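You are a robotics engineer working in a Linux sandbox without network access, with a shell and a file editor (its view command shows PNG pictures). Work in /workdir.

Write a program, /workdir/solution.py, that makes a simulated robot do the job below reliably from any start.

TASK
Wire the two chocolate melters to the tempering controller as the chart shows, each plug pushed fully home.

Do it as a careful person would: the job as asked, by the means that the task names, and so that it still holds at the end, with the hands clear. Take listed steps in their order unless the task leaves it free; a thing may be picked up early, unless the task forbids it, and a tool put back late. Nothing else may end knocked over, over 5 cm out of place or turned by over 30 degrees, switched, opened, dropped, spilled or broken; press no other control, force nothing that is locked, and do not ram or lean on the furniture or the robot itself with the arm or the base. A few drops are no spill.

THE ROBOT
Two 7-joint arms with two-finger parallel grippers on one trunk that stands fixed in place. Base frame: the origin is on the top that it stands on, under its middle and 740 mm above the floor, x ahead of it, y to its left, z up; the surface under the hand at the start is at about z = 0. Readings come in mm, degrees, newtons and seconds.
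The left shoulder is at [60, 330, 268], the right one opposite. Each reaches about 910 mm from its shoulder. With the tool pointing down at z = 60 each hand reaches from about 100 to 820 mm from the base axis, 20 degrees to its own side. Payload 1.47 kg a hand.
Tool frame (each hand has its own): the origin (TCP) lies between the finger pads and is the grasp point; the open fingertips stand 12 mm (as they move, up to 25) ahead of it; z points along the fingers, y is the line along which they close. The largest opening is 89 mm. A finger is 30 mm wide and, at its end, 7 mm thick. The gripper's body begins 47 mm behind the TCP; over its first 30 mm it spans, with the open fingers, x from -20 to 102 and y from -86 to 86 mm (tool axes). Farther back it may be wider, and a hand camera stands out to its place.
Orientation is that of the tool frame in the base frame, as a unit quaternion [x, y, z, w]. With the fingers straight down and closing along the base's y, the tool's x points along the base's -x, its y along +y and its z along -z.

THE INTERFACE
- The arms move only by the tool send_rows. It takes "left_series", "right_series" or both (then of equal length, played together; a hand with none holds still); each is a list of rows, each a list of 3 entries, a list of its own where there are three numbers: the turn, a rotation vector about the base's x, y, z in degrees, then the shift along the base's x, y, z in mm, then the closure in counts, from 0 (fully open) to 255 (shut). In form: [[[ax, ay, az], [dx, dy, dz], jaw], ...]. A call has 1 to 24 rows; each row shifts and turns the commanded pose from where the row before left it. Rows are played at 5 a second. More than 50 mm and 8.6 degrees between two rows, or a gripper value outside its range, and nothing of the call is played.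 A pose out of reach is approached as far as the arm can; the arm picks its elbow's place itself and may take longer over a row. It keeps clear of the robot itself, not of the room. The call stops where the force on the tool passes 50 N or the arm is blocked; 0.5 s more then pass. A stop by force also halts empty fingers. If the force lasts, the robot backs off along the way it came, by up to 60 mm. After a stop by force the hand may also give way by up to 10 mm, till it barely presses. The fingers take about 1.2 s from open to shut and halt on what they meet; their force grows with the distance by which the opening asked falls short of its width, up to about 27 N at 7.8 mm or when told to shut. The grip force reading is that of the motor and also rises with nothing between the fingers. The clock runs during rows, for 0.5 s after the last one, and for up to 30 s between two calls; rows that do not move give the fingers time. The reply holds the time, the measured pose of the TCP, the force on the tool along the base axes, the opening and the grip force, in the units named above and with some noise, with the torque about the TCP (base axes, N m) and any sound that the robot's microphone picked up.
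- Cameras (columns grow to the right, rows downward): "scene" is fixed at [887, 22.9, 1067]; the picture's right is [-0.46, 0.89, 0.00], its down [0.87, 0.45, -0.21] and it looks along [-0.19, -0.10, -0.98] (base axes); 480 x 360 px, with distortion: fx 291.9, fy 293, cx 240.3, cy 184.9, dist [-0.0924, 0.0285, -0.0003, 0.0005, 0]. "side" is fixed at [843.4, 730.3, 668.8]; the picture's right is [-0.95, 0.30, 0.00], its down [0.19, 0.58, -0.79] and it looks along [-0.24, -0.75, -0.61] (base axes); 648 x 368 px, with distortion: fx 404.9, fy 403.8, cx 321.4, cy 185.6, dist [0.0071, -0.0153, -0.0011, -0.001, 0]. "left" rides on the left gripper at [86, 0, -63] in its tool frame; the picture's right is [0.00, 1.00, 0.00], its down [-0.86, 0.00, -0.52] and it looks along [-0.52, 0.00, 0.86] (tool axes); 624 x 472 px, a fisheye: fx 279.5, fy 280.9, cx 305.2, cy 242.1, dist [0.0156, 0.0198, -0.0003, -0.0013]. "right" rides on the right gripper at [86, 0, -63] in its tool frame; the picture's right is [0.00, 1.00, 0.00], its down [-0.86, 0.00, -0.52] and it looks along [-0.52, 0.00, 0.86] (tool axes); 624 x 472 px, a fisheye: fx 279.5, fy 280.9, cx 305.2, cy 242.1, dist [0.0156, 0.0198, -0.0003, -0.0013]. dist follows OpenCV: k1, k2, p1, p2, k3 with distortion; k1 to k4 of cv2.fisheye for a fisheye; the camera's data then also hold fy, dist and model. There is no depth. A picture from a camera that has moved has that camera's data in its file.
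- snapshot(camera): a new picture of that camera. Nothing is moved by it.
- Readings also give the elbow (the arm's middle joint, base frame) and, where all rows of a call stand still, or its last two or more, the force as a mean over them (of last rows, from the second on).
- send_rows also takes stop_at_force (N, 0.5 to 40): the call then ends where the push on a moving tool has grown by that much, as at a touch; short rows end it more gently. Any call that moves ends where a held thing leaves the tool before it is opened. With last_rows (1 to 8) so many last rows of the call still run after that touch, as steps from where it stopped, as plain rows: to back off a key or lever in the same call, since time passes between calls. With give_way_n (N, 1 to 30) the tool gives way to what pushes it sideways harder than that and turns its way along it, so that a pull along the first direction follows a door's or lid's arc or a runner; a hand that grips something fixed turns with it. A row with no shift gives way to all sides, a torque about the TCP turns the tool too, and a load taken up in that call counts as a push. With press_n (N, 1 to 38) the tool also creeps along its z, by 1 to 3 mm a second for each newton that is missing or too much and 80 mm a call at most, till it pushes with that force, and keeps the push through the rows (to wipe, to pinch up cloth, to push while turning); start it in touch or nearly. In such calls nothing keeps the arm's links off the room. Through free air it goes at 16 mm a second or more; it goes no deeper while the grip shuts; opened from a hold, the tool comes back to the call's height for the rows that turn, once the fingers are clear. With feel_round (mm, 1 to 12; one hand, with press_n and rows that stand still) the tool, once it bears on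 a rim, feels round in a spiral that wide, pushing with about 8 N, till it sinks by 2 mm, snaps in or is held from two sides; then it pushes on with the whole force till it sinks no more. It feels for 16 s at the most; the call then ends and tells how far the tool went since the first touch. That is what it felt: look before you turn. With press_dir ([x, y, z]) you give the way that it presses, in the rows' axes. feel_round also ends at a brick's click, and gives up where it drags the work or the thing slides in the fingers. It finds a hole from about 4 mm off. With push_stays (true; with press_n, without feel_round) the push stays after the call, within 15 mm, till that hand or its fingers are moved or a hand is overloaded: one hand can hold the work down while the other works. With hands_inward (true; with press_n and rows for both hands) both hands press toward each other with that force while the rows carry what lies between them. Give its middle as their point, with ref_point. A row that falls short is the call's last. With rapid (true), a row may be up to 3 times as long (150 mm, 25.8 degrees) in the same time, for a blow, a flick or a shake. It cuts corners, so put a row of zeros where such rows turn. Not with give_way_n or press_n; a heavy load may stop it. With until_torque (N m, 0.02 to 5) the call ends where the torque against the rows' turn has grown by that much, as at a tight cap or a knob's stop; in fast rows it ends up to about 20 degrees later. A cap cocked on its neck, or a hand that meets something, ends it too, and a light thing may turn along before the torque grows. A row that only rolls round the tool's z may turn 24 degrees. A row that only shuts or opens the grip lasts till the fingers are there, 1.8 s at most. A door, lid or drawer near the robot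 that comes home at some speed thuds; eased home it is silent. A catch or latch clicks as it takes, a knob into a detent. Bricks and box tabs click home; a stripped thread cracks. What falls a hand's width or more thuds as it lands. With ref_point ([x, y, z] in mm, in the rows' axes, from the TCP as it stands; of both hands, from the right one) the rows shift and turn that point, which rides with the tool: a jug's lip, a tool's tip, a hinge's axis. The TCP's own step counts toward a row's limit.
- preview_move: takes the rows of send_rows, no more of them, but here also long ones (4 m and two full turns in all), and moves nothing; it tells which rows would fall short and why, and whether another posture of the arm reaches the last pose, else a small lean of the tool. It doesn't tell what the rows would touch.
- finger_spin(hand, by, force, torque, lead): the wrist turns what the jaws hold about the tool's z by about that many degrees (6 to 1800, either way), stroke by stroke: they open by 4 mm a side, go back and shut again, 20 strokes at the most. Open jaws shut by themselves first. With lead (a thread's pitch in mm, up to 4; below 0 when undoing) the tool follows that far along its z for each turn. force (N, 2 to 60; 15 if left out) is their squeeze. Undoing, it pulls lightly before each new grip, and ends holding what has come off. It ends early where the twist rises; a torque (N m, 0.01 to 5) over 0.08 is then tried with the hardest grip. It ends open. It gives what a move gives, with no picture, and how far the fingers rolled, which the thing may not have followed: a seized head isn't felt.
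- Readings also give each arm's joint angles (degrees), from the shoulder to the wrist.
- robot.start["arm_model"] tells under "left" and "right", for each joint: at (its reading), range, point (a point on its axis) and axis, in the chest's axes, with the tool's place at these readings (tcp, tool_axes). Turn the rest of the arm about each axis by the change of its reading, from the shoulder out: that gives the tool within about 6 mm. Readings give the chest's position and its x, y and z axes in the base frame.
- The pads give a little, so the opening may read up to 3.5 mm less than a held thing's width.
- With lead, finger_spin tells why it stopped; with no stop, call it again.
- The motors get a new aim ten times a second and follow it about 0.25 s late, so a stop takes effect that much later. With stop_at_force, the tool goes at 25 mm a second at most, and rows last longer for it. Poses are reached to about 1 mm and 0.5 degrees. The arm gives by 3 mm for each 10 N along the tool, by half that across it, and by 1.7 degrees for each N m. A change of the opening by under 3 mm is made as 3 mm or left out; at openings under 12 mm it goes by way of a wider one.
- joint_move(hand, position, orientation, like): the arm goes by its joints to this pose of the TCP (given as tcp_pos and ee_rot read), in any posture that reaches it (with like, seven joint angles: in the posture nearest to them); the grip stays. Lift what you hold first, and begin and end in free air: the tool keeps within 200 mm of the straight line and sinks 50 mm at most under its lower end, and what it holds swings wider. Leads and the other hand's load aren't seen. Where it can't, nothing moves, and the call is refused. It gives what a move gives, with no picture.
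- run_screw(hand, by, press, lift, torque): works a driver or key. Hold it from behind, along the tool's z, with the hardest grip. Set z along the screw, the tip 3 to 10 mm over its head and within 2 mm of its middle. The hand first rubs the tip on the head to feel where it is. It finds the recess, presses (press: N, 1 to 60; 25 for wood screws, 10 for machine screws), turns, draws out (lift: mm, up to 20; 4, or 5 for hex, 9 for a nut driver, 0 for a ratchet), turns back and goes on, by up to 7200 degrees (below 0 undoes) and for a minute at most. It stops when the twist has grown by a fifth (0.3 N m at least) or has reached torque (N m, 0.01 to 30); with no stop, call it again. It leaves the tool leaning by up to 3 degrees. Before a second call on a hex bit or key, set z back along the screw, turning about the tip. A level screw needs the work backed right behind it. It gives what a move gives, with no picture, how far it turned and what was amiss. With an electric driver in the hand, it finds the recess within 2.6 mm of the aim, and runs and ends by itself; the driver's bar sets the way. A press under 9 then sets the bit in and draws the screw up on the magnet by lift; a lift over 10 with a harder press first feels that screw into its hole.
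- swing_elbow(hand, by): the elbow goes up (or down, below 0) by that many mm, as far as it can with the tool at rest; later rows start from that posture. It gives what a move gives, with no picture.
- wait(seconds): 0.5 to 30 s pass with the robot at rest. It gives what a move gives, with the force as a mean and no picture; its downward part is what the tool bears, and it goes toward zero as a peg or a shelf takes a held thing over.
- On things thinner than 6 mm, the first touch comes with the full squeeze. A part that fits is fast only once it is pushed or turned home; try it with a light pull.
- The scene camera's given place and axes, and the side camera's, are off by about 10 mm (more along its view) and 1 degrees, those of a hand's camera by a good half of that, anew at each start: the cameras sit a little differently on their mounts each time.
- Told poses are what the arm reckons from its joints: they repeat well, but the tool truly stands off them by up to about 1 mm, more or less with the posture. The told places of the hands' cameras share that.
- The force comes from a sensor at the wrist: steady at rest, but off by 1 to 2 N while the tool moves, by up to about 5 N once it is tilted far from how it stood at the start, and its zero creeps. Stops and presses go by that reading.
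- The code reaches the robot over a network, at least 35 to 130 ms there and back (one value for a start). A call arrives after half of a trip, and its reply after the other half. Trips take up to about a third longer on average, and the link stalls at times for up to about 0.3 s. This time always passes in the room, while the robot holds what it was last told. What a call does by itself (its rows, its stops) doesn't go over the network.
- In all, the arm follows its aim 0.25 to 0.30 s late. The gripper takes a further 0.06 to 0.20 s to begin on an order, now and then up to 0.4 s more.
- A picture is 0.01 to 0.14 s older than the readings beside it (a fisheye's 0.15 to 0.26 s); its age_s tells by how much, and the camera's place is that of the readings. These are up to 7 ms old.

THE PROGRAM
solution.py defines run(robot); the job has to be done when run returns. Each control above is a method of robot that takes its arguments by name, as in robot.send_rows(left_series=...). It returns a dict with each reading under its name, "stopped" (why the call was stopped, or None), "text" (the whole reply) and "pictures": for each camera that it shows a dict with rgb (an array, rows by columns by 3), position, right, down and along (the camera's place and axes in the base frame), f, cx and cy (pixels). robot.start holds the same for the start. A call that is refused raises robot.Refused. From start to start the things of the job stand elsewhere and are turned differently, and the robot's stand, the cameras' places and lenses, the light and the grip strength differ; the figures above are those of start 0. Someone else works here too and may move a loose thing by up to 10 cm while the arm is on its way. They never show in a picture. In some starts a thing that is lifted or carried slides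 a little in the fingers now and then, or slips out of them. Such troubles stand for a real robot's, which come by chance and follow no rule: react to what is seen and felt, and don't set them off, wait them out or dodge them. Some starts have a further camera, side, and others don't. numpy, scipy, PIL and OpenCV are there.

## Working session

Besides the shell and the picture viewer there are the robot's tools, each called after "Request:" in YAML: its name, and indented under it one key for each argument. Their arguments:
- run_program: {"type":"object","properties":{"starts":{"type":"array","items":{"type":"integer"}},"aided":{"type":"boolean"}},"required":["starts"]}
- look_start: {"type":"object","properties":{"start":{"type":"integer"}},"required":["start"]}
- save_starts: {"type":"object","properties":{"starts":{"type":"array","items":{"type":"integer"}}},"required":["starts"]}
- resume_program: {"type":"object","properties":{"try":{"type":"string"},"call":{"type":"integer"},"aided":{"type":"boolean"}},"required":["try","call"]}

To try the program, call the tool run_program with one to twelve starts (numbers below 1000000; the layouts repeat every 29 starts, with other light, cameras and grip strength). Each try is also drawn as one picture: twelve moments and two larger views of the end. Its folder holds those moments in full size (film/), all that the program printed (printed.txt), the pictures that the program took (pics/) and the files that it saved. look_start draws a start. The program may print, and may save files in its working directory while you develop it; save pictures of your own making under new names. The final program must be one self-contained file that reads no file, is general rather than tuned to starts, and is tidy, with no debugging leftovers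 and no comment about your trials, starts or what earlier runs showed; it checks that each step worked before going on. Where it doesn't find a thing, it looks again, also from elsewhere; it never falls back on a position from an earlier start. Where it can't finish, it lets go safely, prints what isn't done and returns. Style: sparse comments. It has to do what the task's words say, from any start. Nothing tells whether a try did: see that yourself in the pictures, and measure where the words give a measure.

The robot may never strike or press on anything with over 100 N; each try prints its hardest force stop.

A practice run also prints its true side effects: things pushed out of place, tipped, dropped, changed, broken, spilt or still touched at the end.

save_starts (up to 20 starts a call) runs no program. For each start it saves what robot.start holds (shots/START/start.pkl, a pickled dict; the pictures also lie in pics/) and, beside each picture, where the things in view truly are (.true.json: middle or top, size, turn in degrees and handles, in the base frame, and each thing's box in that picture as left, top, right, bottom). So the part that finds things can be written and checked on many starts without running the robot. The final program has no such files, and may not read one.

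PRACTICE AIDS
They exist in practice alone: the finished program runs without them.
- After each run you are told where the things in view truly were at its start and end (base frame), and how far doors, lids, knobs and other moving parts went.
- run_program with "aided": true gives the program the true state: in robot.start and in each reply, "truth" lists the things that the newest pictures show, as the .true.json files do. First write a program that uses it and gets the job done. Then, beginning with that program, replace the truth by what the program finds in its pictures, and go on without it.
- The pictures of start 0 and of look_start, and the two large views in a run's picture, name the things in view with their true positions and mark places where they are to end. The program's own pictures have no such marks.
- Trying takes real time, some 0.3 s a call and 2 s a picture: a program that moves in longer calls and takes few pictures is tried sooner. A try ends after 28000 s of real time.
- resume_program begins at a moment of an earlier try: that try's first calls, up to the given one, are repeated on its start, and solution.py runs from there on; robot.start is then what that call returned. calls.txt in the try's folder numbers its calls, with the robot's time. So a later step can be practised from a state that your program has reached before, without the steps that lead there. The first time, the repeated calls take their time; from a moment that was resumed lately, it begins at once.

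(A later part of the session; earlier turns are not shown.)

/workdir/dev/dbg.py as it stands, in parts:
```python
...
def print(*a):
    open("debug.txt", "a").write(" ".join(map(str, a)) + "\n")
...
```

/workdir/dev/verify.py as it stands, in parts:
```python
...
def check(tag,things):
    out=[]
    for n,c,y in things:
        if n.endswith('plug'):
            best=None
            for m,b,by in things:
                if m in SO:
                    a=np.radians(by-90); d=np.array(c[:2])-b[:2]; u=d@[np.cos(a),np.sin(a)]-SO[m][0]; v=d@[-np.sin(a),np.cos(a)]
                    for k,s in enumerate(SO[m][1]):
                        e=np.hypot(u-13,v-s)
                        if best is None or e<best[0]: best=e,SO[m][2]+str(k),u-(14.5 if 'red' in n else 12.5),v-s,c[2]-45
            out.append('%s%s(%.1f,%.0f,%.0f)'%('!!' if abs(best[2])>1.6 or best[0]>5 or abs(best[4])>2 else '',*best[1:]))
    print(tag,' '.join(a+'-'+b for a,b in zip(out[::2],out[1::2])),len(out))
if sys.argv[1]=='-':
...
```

```bash
cd /workdir; cat > /tmp/t27.txt <<'EOF'
7006 red plug middle [563.0, 5.0, 44.0], turned 90.0 degrees; red plug middle [588.0, 191.0, 45.0], turned 81.0 degrees; yellow plug middle [559.0, 57.0, 45.0], turned 91.0 degrees; yellow plug middle [594.0, 243.0, 45.0], turned 81.0 degrees; red plug middle [571.0, -184.0, 44.0], turned 94.0 degrees; red plug middle [564.0, -47.0, 45.0], turned 92.0 degrees; yellow plug middle [565.0, -132.0, 45.0], turned 94.0 degrees; yellow plug middle [558.0, 109.0, 45.0], turned 91.0 degrees; cream melter middle [505.0, 270.0, 65.0], turned 81.0 degrees; brown melter middle [478.0, -203.0, 65.0], turned 94.0 degrees; tempering controller middle [478.0, 29.0, 52.0], turned 91.0 degrees
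7007 red plug middle [536.0, -66.0, 45.0], turned 84.0 degrees; red plug middle [524.0, 133.0, 45.0], turned 86.0 degrees; yellow plug middle [543.0, 38.0, 45.0], turned 85.0 degrees; yellow plug middle [525.0, 185.0, 45.0], turned 87.0 degrees; red plug middle [522.0, -258.0, 45.0], turned 87.0 degrees; red plug middle [531.0, -118.0, 45.0], turned 85.0 degrees; yellow plug middle [522.0, -206.0, 45.0], turned 87.0 degrees; yellow plug middle [538.0, -14.0, 45.0], turned 85.0 degrees; brown melter middle [427.0, -264.0, 65.0], turned 87.0 degrees; cream melter middle [433.0, 202.0, 65.0], turned 87.0 degrees; tempering controller middle [454.0, -33.0, 52.0], turned 85.0 degrees
7008 red plug middle [497.0, -119.0, 45.0], turned 83.0 degrees; red plug middle [520.0, 92.0, 45.0], turned 88.0 degrees; yellow plug middle [507.0, -16.0, 45.0], turned 83.0 degrees; yellow plug middle [520.0, 144.0, 45.0], turned 88.0 degrees; red plug middle [513.0, -300.0, 44.0], turned 92.0 degrees; red plug middle [490.0, -171.0, 44.0], turned 84.0 degrees; yellow plug middle [509.0, -248.0, 45.0], turned 93.0 degrees; yellow plug middle [501.0, -68.0, 45.0], turned 83.0 degrees; cream melter middle [428.0, 159.0, 65.0], turned 88.0 degrees; brown melter middle [419.0, -316.0, 65.0], turned 93.0 degrees; tempering controller middle [416.0, -83.0, 52.0], turned 83.0 degrees
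7009 red plug middle [564.0, -54.0, 44.0], turned 86.0 degrees; red plug middle [575.0, 134.0, 45.0], turned 87.0 degrees; yellow plug middle [566.0, 51.0, 45.0], turned 88.0 degrees; yellow plug middle [576.0, 185.0, 45.0], turned 87.0 degrees; red plug middle [597.0, -269.0, 45.0], turned 72.0 degrees; red plug middle [563.0, -105.0, 44.0], turned 88.0 degrees; yellow plug middle [610.0, -219.0, 45.0], turned 72.0 degrees; yellow plug middle [564.0, -1.0, 45.0], turned 89.0 degrees; brown melter middle [503.0, -252.0, 65.0], turned 72.0 degrees; cream melter middle [484.0, 203.0, 65.0], turned 87.0 degrees; tempering controller middle [481.0, -24.0, 52.0], turned 88.0 degrees
7010 red plug middle [558.0, -112.0, 44.0], turned 84.0 degrees; red plug middle [561.0, 92.0, 45.0], turned 87.0 degrees; yellow plug middle [569.0, -9.0, 45.0], turned 82.0 degrees; yellow plug middle [560.0, 144.0, 45.0], turned 89.0 degrees; red plug middle [603.0, -295.0, 45.0], turned 89.0 degrees; red plug middle [551.0, -163.0, 45.0], turned 84.0 degrees; yellow plug middle [601.0, -243.0, 45.0], turned 89.0 degrees; yellow plug middle [562.0, -60.0, 45.0], turned 83.0 degrees; brown melter middle [508.0, -306.0, 65.0], turned 89.0 degrees; cream melter middle [468.0, 159.0, 65.0], turned 88.0 degrees; tempering controller middle [477.0, -75.0, 52.0], turned 82.0 degrees
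7011 red plug middle [519.0, 48.0, 45.0], turned 81.0 degrees; red plug middle [521.0, 247.0, 44.0], turned 75.0 degrees; yellow plug middle [535.0, 150.0, 45.0], turned 80.0 degrees; yellow plug middle [532.0, 297.0, 45.0], turned 75.0 degrees; red plug middle [512.0, -145.0, 44.0], turned 89.0 degrees; red plug middle [510.0, -3.0, 45.0], turned 80.0 degrees; yellow plug middle [510.0, -93.0, 45.0], turned 90.0 degrees; yellow plug middle [526.0, 99.0, 45.0], turned 80.0 degrees; cream melter middle [446.0, 333.0, 65.0], turned 75.0 degrees; brown melter middle [417.0, -156.0, 65.0], turned 90.0 degrees; tempering controller middle [440.0, 88.0, 52.0], turned 80.0 degrees
7012 red plug middle [525.0, -61.0, 44.0], turned 84.0 degrees; red plug middle [541.0, 138.0, 45.0], turned 87.0 degrees; yellow plug middle [531.0, 43.0, 45.0], turned 85.0 degrees; yellow plug middle [541.0, 190.0, 45.0], turned 88.0 degrees; red plug middle [541.0, -253.0, 45.0], turned 86.0 degrees; red plug middle [521.0, -112.0, 44.0], turned 86.0 degrees; yellow plug middle [543.0, -201.0, 45.0], turned 86.0 degrees; yellow plug middle [527.0, -9.0, 45.0], turned 85.0 degrees; cream melter middle [449.0, 206.0, 65.0], turned 88.0 degrees; brown melter middle [446.0, -258.0, 65.0], turned 86.0 degrees; tempering controller middle [443.0, -28.0, 52.0], turned 85.0 degrees
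7013 red plug middle [527.0, -58.0, 45.0], turned 84.0 degrees; red plug middle [515.0, 137.0, 45.0], turned 79.0 degrees; yellow plug middle [533.0, 46.0, 45.0], turned 86.0 degrees; yellow plug middle [522.0, 189.0, 45.0], turned 80.0 degrees; red plug middle [520.0, -256.0, 45.0], turned 85.0 degrees; red plug middle [523.0, -110.0, 44.0], turned 86.0 degrees; yellow plug middle [521.0, -204.0, 45.0], turned 87.0 degrees; yellow plug middle [529.0, -6.0, 45.0], turned 86.0 degrees; cream melter middle [433.0, 217.0, 65.0], turned 80.0 degrees; brown melter middle [425.0, -262.0, 65.0], turned 86.0 degrees; tempering controller middle [445.0, -25.0, 52.0], turned 86.0 degrees
7014 red plug middle [510.0, 44.0, 45.0], turned 87.0 degrees; red plug middle [516.0, 236.0, 45.0], turned 76.0 degrees; yellow plug middle [511.0, 148.0, 45.0], turned 88.0 degrees; yellow plug middle [527.0, 287.0, 45.0], turned 77.0 degrees; red plug middle [517.0, -130.0, 45.0], turned 98.0 degrees; red plug middle [508.0, -8.0, 44.0], turned 89.0 degrees; yellow plug middle [507.0, -79.0, 45.0], turned 99.0 degrees; yellow plug middle [509.0, 96.0, 45.0], turned 88.0 degrees; cream melter middle [440.0, 321.0, 65.0], turned 76.0 degrees; brown melter middle [425.0, -156.0, 65.0], turned 98.0 degrees; tempering controller middle [426.0, 73.0, 52.0], turned 88.0 degrees
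7015 red plug middle [534.0, -98.0, 45.0], turned 90.0 degrees; red plug middle [512.0, 94.0, 45.0], turned 84.0 degrees; yellow plug middle [530.0, 6.0, 45.0], turned 91.0 degrees; yellow plug middle [516.0, 146.0, 45.0], turned 84.0 degrees; red plug middle [512.0, -300.0, 45.0], turned 91.0 degrees; red plug middle [535.0, -150.0, 45.0], turned 91.0 degrees; yellow plug middle [509.0, -248.0, 45.0], turned 91.0 degrees; yellow plug middle [531.0, -46.0, 45.0], turned 91.0 degrees; cream melter middle [425.0, 168.0, 65.0], turned 84.0 degrees; brown melter middle [418.0, -314.0, 65.0], turned 91.0 degrees; tempering controller middle [450.0, -73.0, 52.0], turned 91.0 degrees
7016 red plug middle [518.0, -58.0, 44.0], turned 88.0 degrees; red plug middle [553.0, 133.0, 45.0], turned 89.0 degrees; yellow plug middle [520.0, 46.0, 45.0], turned 88.0 degrees; yellow plug middle [551.0, 185.0, 45.0], turned 90.0 degrees; red plug middle [514.0, -248.0, 45.0], turned 90.0 degrees; red plug middle [516.0, -110.0, 45.0], turned 88.0 degrees; yellow plug middle [512.0, -196.0, 45.0], turned 90.0 degrees; yellow plug middle [518.0, -6.0, 45.0], turned 88.0 degrees; cream melter middle [459.0, 198.0, 65.0], turned 89.0 degrees; brown melter middle [420.0, -260.0, 65.0], turned 90.0 degrees; tempering controller middle [435.0, -29.0, 52.0], turned 88.0 degrees
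7017 red plug middle [503.0, -50.0, 46.0], turned 91.0 degrees; red plug middle [532.0, 154.0, 45.0], turned 95.0 degrees; yellow plug middle [498.0, 54.0, 45.0], turned 91.0 degrees; yellow plug middle [524.0, 206.0, 45.0], turned 96.0 degrees; red plug middle [528.0, -248.0, 45.0], turned 92.0 degrees; red plug middle [504.0, -102.0, 44.0], turned 92.0 degrees; yellow plug middle [524.0, -196.0, 45.0], turned 92.0 degrees; yellow plug middle [499.0, 2.0, 45.0], turned 91.0 degrees; brown melter middle [434.0, -263.0, 65.0], turned 92.0 degrees; cream melter middle [431.0, 207.0, 65.0], turned 96.0 degrees; tempering controller middle [418.0, -26.0, 52.0], turned 91.0 degrees
EOF
python3 - <<'EOF'
s=open('dev/verify.py').read()
s=s.replace("    print(tag,' '.join(","    pairs={frozenset(x.strip('!')[:2] for x in p) for p in zip(out[::2],out[1::2])}\n    if pairs!={frozenset(p.split('-')) for p in 'c1-w0 c3-w1 d0-c0 d1-c2'.split()}: tag+=' WRONG WIRING'\n    print(tag,' '.join(")
open('dev/verify.py','w').write(s)
EOF
python3 dev/verify.py - < /tmp/t27.txt; python3 dev/verify.py - < /tmp/t24.txt | grep -c WRONG;  python3 dev/verify.py runs/021_* runs/022_* runs/026_* | grep -c WRONG; sed -n 1,187p src/see.py
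```

```text
7006 WRONG WIRING c1(0.1,1,-1)-w0(-0.2,-1,0) c2(-1.0,1,0)-w1(-0.4,-1,0) d0(-0.4,0,-1)-c0(0.2,1,0) d1(-0.8,1,0)-c3(-1.1,1,0) 8
7007 c1(0.1,0,0)-w0(-0.0,-0,0) c3(-0.0,0,0)-w1(0.3,-0,0) d0(0.1,-1,0)-c0(-0.4,0,0) d1(-0.7,-1,0)-c2(-0.5,0,0) 8
7008 c1(0.3,0,0)-w0(-0.2,0,0) c3(-0.3,-0,0)-w1(-0.0,0,0) d0(0.2,-1,-1)-c0(-0.3,-0,-1) d1(0.9,-1,0)-c2(0.0,-1,0) 8
7009 c1(-0.5,-1,-1)-w0(-0.0,-0,0) c3(-0.2,-0,0)-w1(0.3,-1,0) d0(0.2,1,0)-c0(0.3,-0,-1) d1(-0.9,0,0)-c2(-0.4,-0,0) 8
7010 c1(0.9,1,-1)-w0(0.8,0,0) c3(-0.6,0,0)-w1(-0.0,0,0) d0(0.3,1,0)-c0(1.0,1,0) d1(-0.6,1,0)-c2(-0.4,1,0) 8
7011 c1(0.2,0,0)-w0(0.2,0,-1) c3(0.3,-0,0)-w1(-0.1,-1,0) d0(0.5,-1,-1)-c0(0.2,1,0) d1(0.5,-1,0)-c2(0.3,-0,0) 8
7012 c1(0.1,0,-1)-w0(-0.2,-1,0) c3(-1.0,0,0)-w1(0.0,-1,0) d0(-0.1,-0,0)-c0(0.5,1,-1) d1(0.3,-0,0)-c2(-0.5,0,0) 8
7013 c1(-0.4,-1,0)-w0(0.1,-1,0) c3(0.3,-1,0)-w1(0.0,-0,0) d0(-0.1,1,0)-c0(-0.8,-1,-1) d1(-0.8,1,0)-c2(-0.0,-1,0) 8
7014 c1(0.5,-0,0)-w0(-0.2,-0,0) c3(-0.2,-0,0)-w1(0.1,0,0) d0(0.2,1,0)-c0(0.3,-0,-1) d1(-0.6,1,0)-c2(-0.4,-0,0) 8
7015 c1(-0.9,-0,0)-w0(-0.2,-1,0) c3(-1.1,-0,0)-w1(0.3,-0,0) d0(-0.3,0,0)-c0(-0.9,-0,0) d1(-0.4,0,0)-c2(-1.0,-0,0) 8
7016 c1(-0.5,-0,-1)-w0(0.6,1,0) c3(-0.2,-0,0)-w1(-0.3,1,0) d0(-0.5,0,0)-c0(-0.7,-0,0) d1(-0.5,0,0)-c2(-0.4,-0,0) 8
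7017 c1(0.1,1,1)-w0(0.4,1,0) c3(-1.1,1,0)-w1(-0.1,1,0) d0(-0.0,-0,0)-c0(0.2,1,-1) d1(-0.2,-0,0)-c2(-1.0,1,0) 8
0
0
# ---------------------------------------------------------------- the chart

def on_chart(along, drop):
    along, drop = np.broadcast_arrays(along, drop)
    lean = np.radians(CHART_LEAN)
    return np.stack([drop * np.sin(lean) - 63, along, 379 - drop * np.cos(lean)], -1)


def socket_colour(socket):
    return BOXES[socket[0]]["colours"][socket[1]]


def find_chart(views, guess=None):
    """Pose of the chart from its row of coloured dots, and how well it fits."""
    def score(poses):
        total = 0
        for socket, along in CHART_DOTS.items():
            line = on_chart(along + np.array([-2, 2, -2, 2, 0, 0]), CHART_DOT_DROP + np.array([-3, -3, 3, 3, 18, 34]))
            beside = on_chart(along + np.array([-13, 13, 0, 0]), CHART_DOT_DROP + np.array([0, 0, -12, -20]))
            for view in views:
                total = total + (view.tint(socket_colour(socket), place(line, poses)).mean(-1)
                                 - view.tint(socket_colour(socket), place(beside, poses)).mean(-1))
        return total / len(CHART_DOTS) / len(views)

    if guess is None:
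        poses = grid(np.arange(110, 380, 8), np.arange(-300, 301, 7), np.arange(-56, 57, 4)).reshape(-1, 3)
        guesses = poses[np.argsort(-score(poses))[:12]]
    else:
        guesses = [guess]
    return max((climb(score, pose, np.array([4, 4, 1.6]), 3) for pose in guesses), key=lambda found: found[1])


def read_chart(views, guess):
    """The pairs of sockets that the chart's lines join, and the strength of the faintest line."""
    poses = [find_chart([view], guess)[0] for view in views]

    def line(a, b):
        share = np.linspace(0, 1, 16)
        depths = np.arange(30, 130, 2.0)[:, None]
        u, w = CHART_DOTS[a], CHART_DOTS[b]
        path = np.hstack([on_chart(u, CHART_DOT_DROP + depths * share), on_chart(w, CHART_DOT_DROP + depths * share),
                          on_chart(u + (w - u) * np.linspace(0, 1, 40), CHART_DOT_DROP + depths)])
        near = path + grid([0], [-3, 0, 3], [-3, 0, 3]).reshape(-1, 1, 1, 3)
        tints = [view.tint(socket_colour(a), place(near, pose)).max(0) for view, pose in zip(views, poses)]
        return np.percentile(tints, 12, axis=-1).max()

    wiring, faintest = [], np.inf
    for colour in PLUGS:
        sockets = [socket for socket in CHART_DOTS if socket_colour(socket) == colour]
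        melters = [socket for socket in sockets if socket[0] != "controller"]
        ways = [list(zip(melters, order)) for order in itertools.permutations(sorted(set(sockets) - set(melters)))]
        strengths = [min(line(a, b) for a, b in way) for way in ways]
        wiring += ways[int(np.argmax(strengths))]
        faintest = min(faintest, max(strengths) - min(strengths))
    return wiring, faintest


# ---------------------------------------------------------------- the boxes

def socket_point(name, index):
    return np.array([BOXES[name]["depth"], BOXES[name]["sockets"][index], SOCKET_Z], float)


def box_block(name, pose):
    box = BOXES[name]
    return block(pose, [0, 0, box["height"] / 2], [box["depth"], box["width"], box["height"] / 2])


def face_circle(radius, degrees):
    angles = np.radians(degrees)
    return np.stack([0 * angles, np.cos(angles), np.sin(angles)], -1) * np.asarray(radius)[..., None]


def ring_strength(view, colour, centres):
    """Colour on the upper part of an upright ring, which no plug hides, against the colour round it."""
    on = view.tint(colour, centres[..., None, :] + face_circle(8.5, np.arange(-15, 200, 30)))
    off = view.tint(colour, centres[..., None, :] + face_circle(18.0, np.arange(0, 181, 30)))
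    return np.sort(on, -1)[..., :5].mean(-1) - off.mean(-1)


def find_boxes(views, known=None):
    """Rough poses of the boxes from their rows of coloured rings; those that are not seen are left out."""
    cells = grid(np.arange(380, 720, 2.0), np.arange(-620, 620, 2.0), [SOCKET_Z])[:, :, 0]
    maps = {colour: ndimage.maximum_filter(np.max([ring_strength(view, colour, cells) for view in views], 0), 3)
            for colour in PLUGS}
    maps = {colour: ndimage.uniform_filter(strength, 3) for colour, strength in maps.items()}
    found = {}
    for name, box in BOXES.items():
        best = (RING_SEEN, None)
        for yaw in np.arange(-44, 45, 2.0):
            steps = [np.rint(heading(yaw + 90)[:2] * (u - box["sockets"][0]) / 2).astype(int) for u in box["sockets"]]
            rings = np.array([np.roll(maps[c], -step, (0, 1)) for c, step in zip(box["colours"], steps)])
            score = (rings.mean(0) + rings.min(0)) / 2
            middles = cells[..., :2] - place(socket_point(name, 0), [0, 0, yaw])[:2]
            if known:
                score = score * (np.linalg.norm(middles - known[name][:2], axis=-1) < 140)
            cell = np.unravel_index(score.argmax(), score.shape)
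            if score[cell] > best[0]:
                best = score[cell], np.r_[middles[cell], yaw]
        if best[1] is not None:
            found[name] = best[1]
            for index, colour in enumerate(box["colours"]):
                maps[colour][np.linalg.norm(cells - place(socket_point(name, index), best[1]), axis=-1) < 30] = 0
    if not known and len(found) == 3:
        found = name_melters(views, found)
    return found


def name_melters(views, found):
    """The melter with the darker face is the dark one."""
    def brightness(name):
        spots = place(socket_point(name, 0) + grid([0], [-22, 22, 30], [-15, 0])[0].reshape(-1, 3), found[name])
        view = min(views, key=lambda v: np.linalg.norm(v.pos - spots[0]))
        return np.median(view.colours(spots))

    names = ["dark melter", "white melter"]
    named = {new: np.r_[place(socket_point(old, 0) - socket_point(new, 0), found[old])[:2], found[old][2]]
             for old, new in zip(sorted(names, key=brightness), names)}
    return {**found, **named}


def find_ring(view, colour, centre, yaw, reach):
    """The middle of a socket's ring in the picture, looked for within `reach` of a point; None if not clear."""
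    steps = np.arange(-reach, reach + 1, 1.5)
    centres = place(grid([0], steps, steps)[0] + [0, 0, centre[2]], [*centre[:2], yaw])
    strength = ndimage.uniform_filter(ring_strength(view, colour, centres), 3)
    if strength.max() < RING_SEEN or not view.sees(centre):
        return None
    centre = centres[np.unravel_index(strength.argmax(), strength.shape)]
    angles, radii = np.arange(0, 360, 6), np.arange(5, 21, 0.25)
    for _ in range(3):
        spokes = place(face_circle(radii, angles[:, None]), [0, 0, yaw]) + centre
        rgb = view.colours(spokes)
        inner = np.median(rgb[:30, (radii > 7) & (radii < 10)].reshape(-1, 3), 0)
        outer = np.median(rgb[:, (radii > 16) & (radii < 19)].reshape(-1, 3), 0)
        share = (rgb - outer) @ (inner - outer) / (np.sum((inner - outer) ** 2) + 1)
        edge = []
        for angle, s in zip(angles, share):
            hits = np.nonzero((s[10:-11] >= 0.5) & (s[11:-10] < 0.5))[0] + 10
            if len(hits) and abs(s[hits[0] - 10] - 1) < 0.35 and abs(s[hits[0] + 10]) < 0.3:
                i = hits[0]
                edge.append(face_circle(radii[i] + 0.25 * (s[i] - 0.5) / (s[i] - s[i + 1]), angle)[1:])
        if len(edge) < 22:
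            return None
        fit = least_squares(lambda x: np.r_[np.linalg.norm(edge - x[:2], axis=1) - x[2], x[2] - RING_RADIUS],
                            [0, 0, RING_RADIUS], loss="cauchy", f_scale=0.4)
        centre = centre + place([0, *fit.x[:2]], [0, 0, yaw])
    good = abs(fit.x[2] - RING_RADIUS) < 1.3 and np.median(np.abs(fit.fun)) < 0.6
    return view.project(centre) if good else None


def sight_rings(views, poses, reach):
    sightings = []
    for view, (name, pose) in itertools.product(views, poses.items()):
        for index, colour in enumerate(BOXES[name]["colours"]):
            centre = place(socket_point(name, index), pose)
            sight = view.pos - centre
            if np.linalg.norm(sight) < 430 and sight @ heading(pose[2]) > 0.25 * np.linalg.norm(sight):
                pixel = find_ring(view, colour, centre, pose[2], reach)
                if pixel is not None:
                    sightings.append((view, name, index, pixel))
    return sightings


def adjust(sightings, poses, cameras=()):
    """Fit the boxes' poses to the sightings of their rings, and the mounts of `cameras` (lists of views) too."""
    start = np.r_[np.ravel(list(poses.values())), np.zeros(6 * len(cameras))]
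    slack = np.r_[np.tile([40, 40, 8], len(poses)), np.tile([20, 20, 20, 2, 2, 2], len(cameras))]

    def unpack(x):
        mounts = x[3 * len(poses):].reshape(-1, 6)
        for views, mount in zip(cameras, mounts):
            for view in views:
                view.set_mount(mount)
        return dict(zip(poses, x[:3 * len(poses)].reshape(-1, 3))), mounts

    def errors(x):
        now = unpack(x)[0]
        return np.concatenate([view.project(place(socket_point(name, index), now[name])) - pixel
                               for view, name, index, pixel in sightings] + [(x - start) / slack])

    fit = least_squares(errors, least_squares(errors, start, loss="soft_l1").x, loss="cauchy", f_scale=1.0)
    return *unpack(fit.x), np.linalg.norm(fit.fun[:2 * len(sightings)].reshape(-1, 2), axis=1)


# ---------------------------------------------------------------- the leads
```

```bash
cd /workdir; sed -n 237,355p src/see.py
```

```text
    def score(poses):
        return (view.lead(colour, place(inside, poses)).mean(-1)
                - view.lead(colour, place(outside + height * UP, poses)).mean(-1))

    return climb(score, pose, np.array([step, step, 2.5 * step]), rounds)


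def refit_plug(view, colour, pose):
    """The plug that lies on the table near a guess; its quality is low for a mere tangle of cords."""
    r = PLUGS[colour]["radius"]
    pose, contrast = fit_plug(view, colour, pose, r, 1.4, 4)
    plug = Plug(colour, np.r_[pose[:2], wrap(pose[2])], r)
    body = view.lead(colour, place(grid(np.arange(3, BODY - 2), np.linspace(-0.6, 0.6, 5) * r, [r]), pose))
    ahead = view.lead(colour, place(grid(np.arange(-16, -5), np.linspace(-1, 1, 9) * r, [r]), pose)).max(1).mean()
    level = max(0.6, np.percentile(body, 90))
    plug.quality = contrast / level * (body > 0.55 * level).mean() * (1 - 0.35 * ahead)
    return plug


def find_plugs(view, colour, blocks, centre, reach):
    """Plugs that lie on the table within `reach` of a point, clear of the blocks."""
    r, steps = PLUGS[colour]["radius"], np.arange(-reach, reach, 1.0)
    cells = grid(centre[0] + steps, centre[1] + steps, [r])[:, :, 0]
    top = view.lead(colour, cells) * view.sees(cells) * (cells[..., 0] > 330)
    top *= np.linalg.norm(cells[..., :2] - centre[:2], axis=-1) < reach
    solid = top > np.maximum(0.6 * ndimage.maximum_filter(top, 15), 0.4)
    thickness = ndimage.distance_transform_edt(ndimage.binary_closing(solid, np.ones((3, 3))))
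    thickness = ndimage.gaussian_filter(thickness, 1.0)
    thick = thickness > 0.6 * r
    cells, thickness = cells[thick], thickness[thick] * ~view.hidden(cells[thick], blocks)
    plugs = []
    while thickness.any():
        middle = cells[thickness.argmax()]
        thickness[np.linalg.norm(cells - middle, axis=-1) < 11] = 0
        guesses = [np.r_[(middle - heading(yaw) * 14)[:2], yaw] for yaw in range(-180, 180, 24)]
        pose = max((fit_plug(view, colour, guess, r, 2.4, 1) for guess in guesses), key=lambda fit: fit[1])[0]
        plug = refit_plug(view, colour, pose)
        if plug.quality > PLUG_SEEN and view.sees(plug.at(np.array([-8, TAIL + 8]))).all():
            plugs.append(plug)
            thickness[plug.distance(cells) < r + 1] = 0
    return distinct(plugs)


def distinct(plugs, merit=lambda plug: plug.quality):
    kept = []
    for plug in sorted(plugs, key=merit, reverse=True):
        if all(other.distance(plug.at(BODY / 2)) > 7 for other in kept):
            kept.append(plug)
    return kept


def trace_cord(view, plug, length):
    """Beam search along a cord from its plug. Yields the length so far, and the cost and path of each try."""
    ends = view.onto_level(plug.at(np.array([TAIL - 6, TAIL])), CORD_Z)
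    paths, yaws = ends[None, 1:], np.arctan2(*(ends[1] - ends[0])[1::-1])[None]
    costs, bends = np.zeros(1), np.zeros(1)
    turns = np.radians([-30, -20, -12, -6, 0, 6, 12, 20, 30])
    for done in range(6, length, 6):
        old, bend = np.repeat(np.arange(len(costs)), len(turns)), np.tile(turns, len(costs))
        yaws = yaws[old] + bend
        step = 6 * np.c_[np.cos(yaws), np.sin(yaws), 0 * yaws]
        points = paths[old, -1] + step
        colour = (view.lead(plug.colour, points) + view.lead(plug.colour, points - step / 2)) / 2
        miss = np.where(view.sees(points), np.clip(1 - colour / 0.8, 0, 1) ** 2, 0.5)
        costs = costs[old] + miss + 2.0 * bend ** 2 + 1.0 * (bend - bends[old]) ** 2
        order = np.argsort(costs)
        keys = np.rint(np.c_[points[:, :2] / 1.5, yaws / 0.15])[order] @ [1e7, 1e3, 1]
        keep = order[np.sort(np.unique(keys, return_index=True)[1])[:500]]
        paths = np.concatenate([paths[old[keep]], points[keep, None]], 1)
        yaws, bends, costs = yaws[keep], bend[keep], costs[keep]
        yield done, costs, paths


def links(view, plug, others):
    """For each of the others: how poorly the picture shows a cord of the right length to it, and that cord's way."""
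    tails = [view.onto_level(other.at(np.array([TAIL + 6, TAIL])), CORD_Z) for other in others]
    for done, costs, paths in trace_cord(view, plug, int(CORD_LENGTH) + 60):
        if done <= 130:
            best = [(NO_LINK, paths[costs.argmin()])] * len(others)
            continue
        for k, tail in enumerate(tails):
            astray = (np.linalg.norm(paths[:, -2:] - tail, axis=-1) ** 2).mean(1) / 25
            totals = costs + astray + ((done - CORD_LENGTH) / 22) ** 2
            if totals.min() < best[k][0]:
                best[k] = totals.min(), paths[totals.argmin()]
    return best


def lead_points(views, colour, blocks):
    """Points on the leads of a colour, each from the view most nearly above it; the other views give its height."""
    steps, heights, found = np.arange(-330, 331, 2.0), np.arange(CORD_Z, 64, 1.5), []
    for k, view in enumerate(views):
        spots = grid(view.pos[0] + steps, view.pos[1] + steps, [CORD_Z]).reshape(-1, 3)
        spots = spots[view.sees_past_fingers(spots) & (view.lead(colour, spots) > 0.45) & (spots[:, 0] > 400)]
        columns = view.onto_level(spots[~view.hidden(spots, blocks)], heights[:, None, None])
        support = sum(other.lead(colour, columns) * other.sees_past_fingers(columns) for other in views)
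        points = columns[(support - heights[:, None] / 300).argmax(0), np.arange(columns.shape[1])]
        ranges = [np.linalg.norm((points - other.pos)[:, :2], axis=1) + 999 * ~other.sees_past_fingers(points)
                  for other in views]
        found.append(points[np.argmin(ranges, 0) == k])
    return np.vstack(found)


def split_cords(views, plug, mate, blocks):
    """The way of a plug's own cord, as far as it can be followed, and points on all the rest of the leads."""
    near = sorted(views, key=lambda view: np.linalg.norm((view.pos - plug.at(TAIL))[:2]))[:4]
    _, cord, view = min((links(view, plug, [mate or plug])[0] + (view,) for view in near), key=lambda link: link[0])
    cord = cord[:42]
    lost = ndimage.maximum_filter1d(view.lead(plug.colour, cord), 5) < 0.4
    cord = cord[:max(lost.argmax() - 2, 1)] if lost.any() else cord
    clouds = {colour: lead_points(views, colour, blocks) for colour in PLUGS}
    points = np.vstack([clouds.pop(plug.colour), cord[0]])
    astray = cdist(view.onto_level(points, CORD_Z), cord)
    body = plug.distance(view.onto_level(points, plug.height), 2, TAIL - 4) < PLUGS[plug.colour]["radius"] + 3.5
    heights = ndimage.uniform_filter1d(ndimage.median_filter(points[astray.argmin(0), 2], 9), 5)
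    return view.onto_level(cord, heights[:, None]), np.vstack([points[~body & (astray.min(1) > 6.5)], *clouds.values()])
```

View /workdir/runs/027_start7006/film.png

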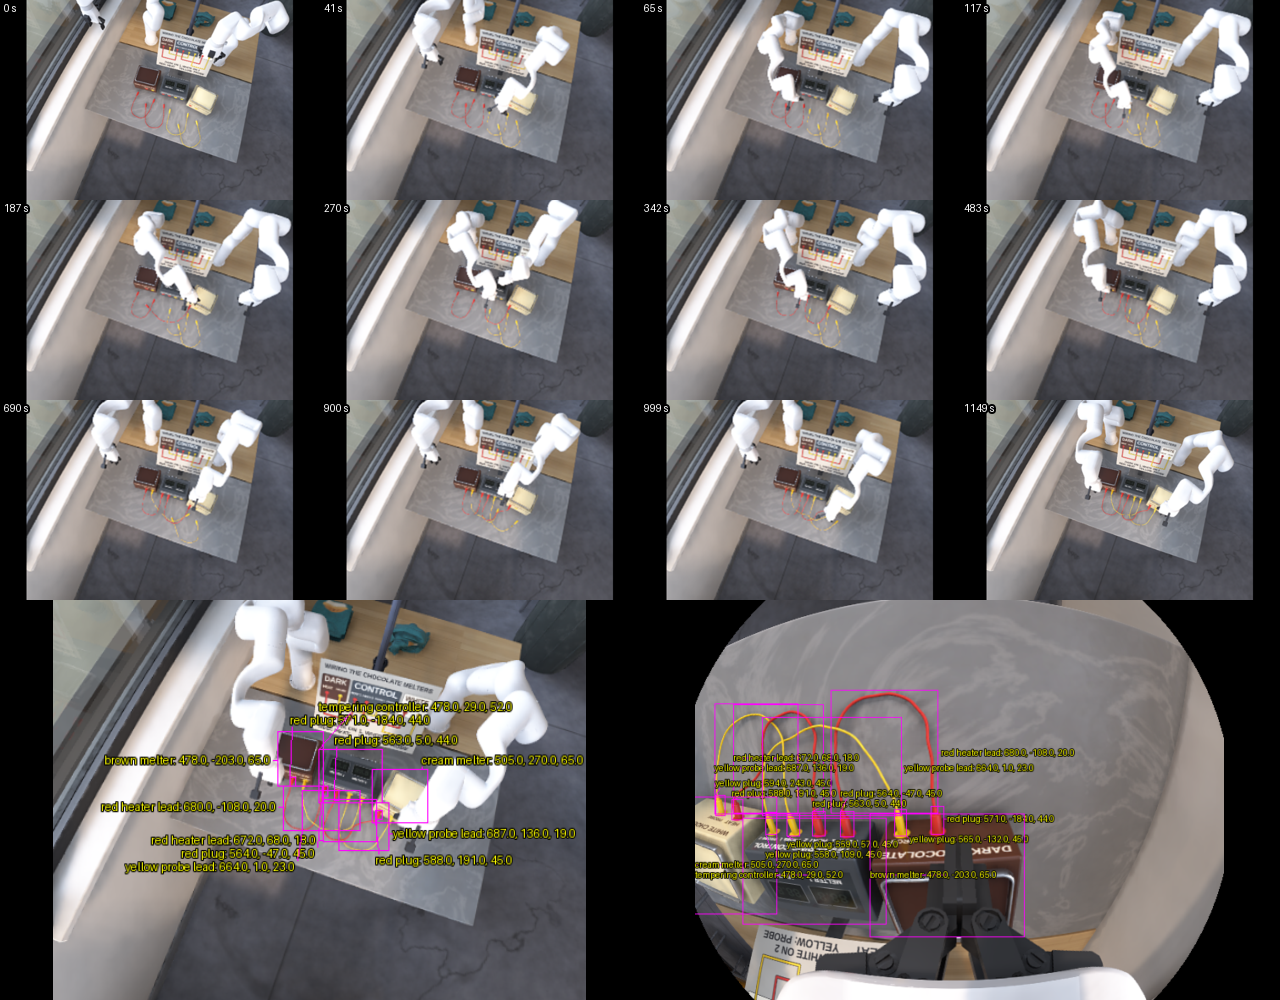

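```bash
cd /workdir; ls; wc -l src/*.py solution.py; ls runs | tail -30; cat dev/redo.py
```

```text
dev
keep_final_024.py
keep_final_027.py
mk.sh
pics
runs
shots
solution.py
src
src_024
src_old
src_v1
src_v2
src_v3
src_v4
start0
tmp
   101 src/arm.py
    96 src/geo.py
    14 src/head.py
   623 src/job.py
   229 src/motion.py
   242 src/scene.py
   368 src/see.py
    79 src/view.py
  1743 solution.py
  3495 total
024_start5003
024_start5004
024_start5005
024_start5006
024_start5007
024_start5008
024_start5009
024_start5010
024_start5011
025_start5010
026_start5003
026_start5005
026_start5006
026_start5008
026_start5009
026_start5010
026_start5015
026_start5022
027_start7006
027_start7007
027_start7008
027_start7009
027_start7010
027_start7011
027_start7012
027_start7013
027_start7014
027_start7015
027_start7016
027_start7017
# offline: rebuild the program's knowledge from the pictures of an unaided run
import sys,glob,json,re; sys.path.insert(0,'/workdir/dev')
_n=__name__; __name__='x'
exec(open('/workdir/dev/top.py').read()); exec(open('/workdir/dev/plantest.py').read())
debug=print; debug_survey=lambda *a:None; debug_hover=lambda *a:None
def pics(run):
    fs=sorted(glob.glob(f'/workdir/runs/{run}/pics/*.json'),key=lambda f:int(re.search(r'/(\d+)_[a-z]+.json',f)[1]))
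    fs=[f for f in fs if '/000_' not in f]
    snaps=[(int(l.split()[0]),float(l.split()[1])) for l in open(f'/workdir/runs/{run}/calls.txt') if 'snapshot' in l]
    out=[]
    for f,s in zip(fs,snaps):
        p=json.load(open(f)); p['rgb']=cv2.imread(f[:-4]+'png')[...,::-1]
        out.append(dict(call=s[0],t=s[1],side=f[:-5].split('_')[-1],pic=p,name=f.split('/')[-1][:-5]))
    return out
def rebuild(run,ncal=12,first=2):
    n=int(run.split('start')[1])%29; j,T=setup(n); sc=j.scene; P=pics(run)
    V=[View(p['pic'],np.zeros(6)) for p in P[first:ncal]]
    cams=[[v for v,p in zip(V,P[first:ncal]) if p['side']==h.side] for h in j.hands]
    for reach in (20,6):
        sg=sight_rings(V,sc.boxes,reach); sc.boxes,mounts,err=adjust(sg,sc.boxes,cams)
    print('calib',np.median(err),len(err),sc.boxes)
    M={h.side:m for h,m in zip(j.hands,mounts)}; j.room.set_boxes(sc.boxes)
    return j,sc,P,lambda p:View(p['pic'],M[p['side']])
```

```bash
cd /workdir; cat src/head.py src/geo.py src/view.py
```

```text
"""Wire the melters to the controller: one hand holds a box down while the other pushes a plug home."""
import collections
import contextlib
import functools
import itertools
from dataclasses import dataclass, field, replace

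import cv2
import numpy as np
from scipy import ndimage
from scipy.optimize import least_squares
from scipy.spatial.distance import cdist
from scipy.spatial.transform import Rotation

# ---------------------------------------------------------------- the things, in mm

SOCKET_Z, RING_RADIUS = 45.0, 12.15
# all from the box's middle: sockets along the face, the face, the sides, and the back rim that a hand may press on
MELTER = dict(colours=("red", "yellow"), depth=80, width=95, rim=66, height=129)
BOXES = {"controller": dict(sockets=(-78, -26, 26, 78), colours=("red", "red", "yellow", "yellow"),
                            depth=70, width=110, rim=45, height=103),
         "dark melter": dict(MELTER, sockets=(12, 64)),
         "white melter": dict(MELTER, sockets=(-64, -12))}
PLUGS = {"red": dict(radius=7.5, pin=9.5, cord=4.5), "yellow": dict(radius=6.25, pin=14.0, cord=3.5)}
BODY, TAIL, CORD_LENGTH, CORD_Z = 28.0, 38.0, 385.0, 3.0
CHART_LEAN, CHART_DOT_DROP = 20.0, 123.0
# the sockets as the chart draws them, and how far from its middle
CHART_DOTS = {("dark melter", 0): -171, ("dark melter", 1): -121, ("controller", 0): -67, ("controller", 1): -23,
              ("controller", 2): 21, ("controller", 3): 63, ("white melter", 0): 119, ("white melter", 1): 168}
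RING_SEEN, PLUG_SEEN, CHART_SEEN, LINE_SEEN, NO_LINK = 0.17, 0.35, 0.2, 0.08, 30.0
WALL_DISTANCE, LEAST_GAP, GOOD_GAP = 620.0, 7.0, 15.0
FINGER_REACH, FINGER_HALF_WIDTH = 25.0, 15.0
CARRY_Z, CLEAR_Z = 68.0, 215.0
MOST_TURNS = 18
HOLD_FORCE, SEATING_PUSH, FULL_PUSH = 33.0, 20.0, 44.0      # newtons
UP = np.array([0.0, 0.0, 1.0])


# ---------------------------------------------------------------- geometry

def turn(vec):
    return Rotation.from_rotvec(vec).as_matrix()


def turn_between(R0, R1):
    return Rotation.from_matrix(R1 @ np.swapaxes(R0, -1, -2)).as_rotvec()


def tool_down(yaw, lean=0.0, roll=0.0):
    """Fingers down, camera toward `yaw`; lean tips the wrist to the camera's side, roll to the right of it."""
    return Rotation.from_euler("ZYX", [yaw, lean, 180 + roll], degrees=True).as_matrix()


def heading(yaw):
    return np.array([np.cos(np.radians(yaw)), np.sin(np.radians(yaw)), 0.0])


def bearing(vec):
    return np.degrees(np.arctan2(vec[1], vec[0]))


def wrap(degrees):
    return (degrees + 180) % 360 - 180


def grid(*axes):
    return np.stack(np.meshgrid(*axes, indexing="ij"), -1).astype(float)


def place(points, pose):
    """Points of a thing's own frame in the base frame, for one pose (x, y, yaw) or a stack of them."""
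    points, pose = np.asarray(points, float), np.asarray(pose, float)
    x, y, yaw = np.moveaxis(pose.reshape(pose.shape[:-1] + (1,) * (points.ndim - 1) + (3,)), -1, 0)
    c, s = np.cos(np.radians(yaw)), np.sin(np.radians(yaw))
    a, b, z = np.moveaxis(points, -1, 0)
    return np.stack([x + c * a - s * b, y + s * a + c * b, z + 0 * x], -1)


def climb(score, pose, step, rounds):
    """The best pose near a guess, by ever finer grids."""
    offsets = grid(*[np.arange(-3, 4)] * 3).reshape(-1, 3)
    for k in range(rounds):
        poses = pose + offsets * step / 2 ** k
        scores = score(poses)
        pose = poses[scores.argmax()]
    return pose, scores.max()


def block(pose, centre, half, lean=0.0):
    """A cuboid (centre, axes, half sizes) given in the frame of a thing."""
    return place(centre, pose), Rotation.from_euler("ZY", [pose[2], lean], degrees=True).as_matrix(), np.array(half)


def block_gaps(points, blocks):
    """Distance of each point from the nearest of the blocks, below zero inside it."""
    gaps = np.full(points.shape[:-1], np.inf)
    for centre, axes, half in blocks:
        out = np.abs((points - centre) @ axes) - half
        gaps = np.minimum(gaps, np.linalg.norm(np.maximum(out, 0), axis=-1) + np.minimum(out.max(-1), 0))
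    return gaps


def pose_steps(p0, R0, p1, R1, mm=40.0, degrees=8.0):
    vec = turn_between(R0, R1)
    n = int(max(1, np.ceil(np.linalg.norm(p1 - p0) / mm), np.ceil(np.degrees(np.linalg.norm(vec)) / degrees)))
    return [(p0 + (p1 - p0) * k / n, turn(vec * k / n) @ R0) for k in range(1, n + 1)]


def along_path(poses):
    return poses[:1] + [step for a, b in zip(poses, poses[1:]) for step in pose_steps(*a, *b, 30, 12)]
# ---------------------------------------------------------------- pictures

def chroma(rgb, colour):
    """How much each pixel has of the colour of the red or the yellow parts, and its highest and lowest channel."""
    r, g, b = np.moveaxis(rgb, -1, 0)
    if colour == "red":
        return np.maximum(r - np.maximum(g, b) - 1.5 * np.maximum(g - b - 15, 0), 0), r, np.minimum(g, b)
    return np.maximum(np.minimum(r, g) - b - 1.5 * np.maximum(r - 1.3 * g, 0), 0), np.maximum(r, g), b


def tint_map(rgb, colour):
    """About 0.5 on things of the colour."""
    amount, high, _ = chroma(rgb, colour)
    return amount / (high + 70)


def lead_map(rgb, colour):
    """1 on slim things of the colour, also where glare washes them out, and 0 on wide surfaces."""
    amount, high, low = chroma(rgb, colour)
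    share = amount / np.minimum(high + 70, 1.2 * (255 - low) + 40)
    ground = cv2.blur(cv2.morphologyEx(cv2.blur(share, (3, 3)), cv2.MORPH_OPEN, np.ones((41, 41))), (9, 9))
    return np.clip((share - ground) / 0.36, 0, 1)


class View:
    """A hand camera's picture. `mount` corrects the camera: shift (mm) and turn (degrees) in its own axes."""

    def __init__(self, pic, mount):
        self.pic = pic
        self.rgb = pic["rgb"].astype(np.float32)
        self.tints = {colour: tint_map(self.rgb, colour) for colour in PLUGS}
        self.leads = {colour: lead_map(self.rgb, colour) for colour in PLUGS}
        self.told_axes = Rotation.from_matrix(np.array([pic["right"], pic["down"], pic["along"]])).as_matrix()
        self.set_mount(mount)

    def set_mount(self, mount):
        self.pos = np.array(self.pic["position"]) + mount[:3] @ self.told_axes
        self.axes = turn(np.radians(mount[3:6])) @ self.told_axes

    def project(self, points):
        pic, d = self.pic, self.pic["dist"]
        c = (points - self.pos) @ self.axes.T
        r = np.hypot(c[..., 0], c[..., 1]) + 1e-9
        angle = np.minimum(np.arctan2(r, c[..., 2]), 1.5)
        s = angle ** 2
        k = angle * (1 + s * (d[0] + s * (d[1] + s * (d[2] + s * d[3])))) / r
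        return np.stack([pic["f"] * c[..., 0] * k + pic["cx"], pic["fy"] * c[..., 1] * k + pic["cy"]], -1)

    def sees(self, points):
        u, v = np.moveaxis(self.project(points), -1, 0)
        rows, cols = self.rgb.shape[:2]
        in_circle = np.hypot(u - self.pic["cx"], v - self.pic["cy"]) < 1.08 * self.pic["f"]
        return (u > 2) & (u < cols - 3) & (v > 2) & (v < rows - 3) & in_circle

    def sees_past_fingers(self, points):
        return self.sees(points) & (self.project(points)[..., 1] < self.pic["cy"] + 0.15 * self.pic["f"])

    def hidden(self, points, blocks):
        """Which points lie in or behind one of the blocks."""
        sights = points + np.multiply.outer(np.linspace(0, 0.8, 50), self.pos - points)
        return block_gaps(sights, blocks).min(0) < 4

    def sample(self, image, points):
        pixels = self.project(points)
        return ndimage.map_coordinates(image, [pixels[..., 1], pixels[..., 0]], order=1)

    def tint(self, colour, points):
        return self.sample(self.tints[colour], points)

    def lead(self, colour, points):
        return self.sample(self.leads[colour], points)

    def colours(self, points):
        return np.stack([self.sample(self.rgb[..., k], points) for k in range(3)], -1)

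    def onto_level(self, points, z):
        """Where the sight lines through the points meet a level plane."""
        rays = points - self.pos
        return self.pos + rays * (z - self.pos[2]) / rays[..., 2:]
```

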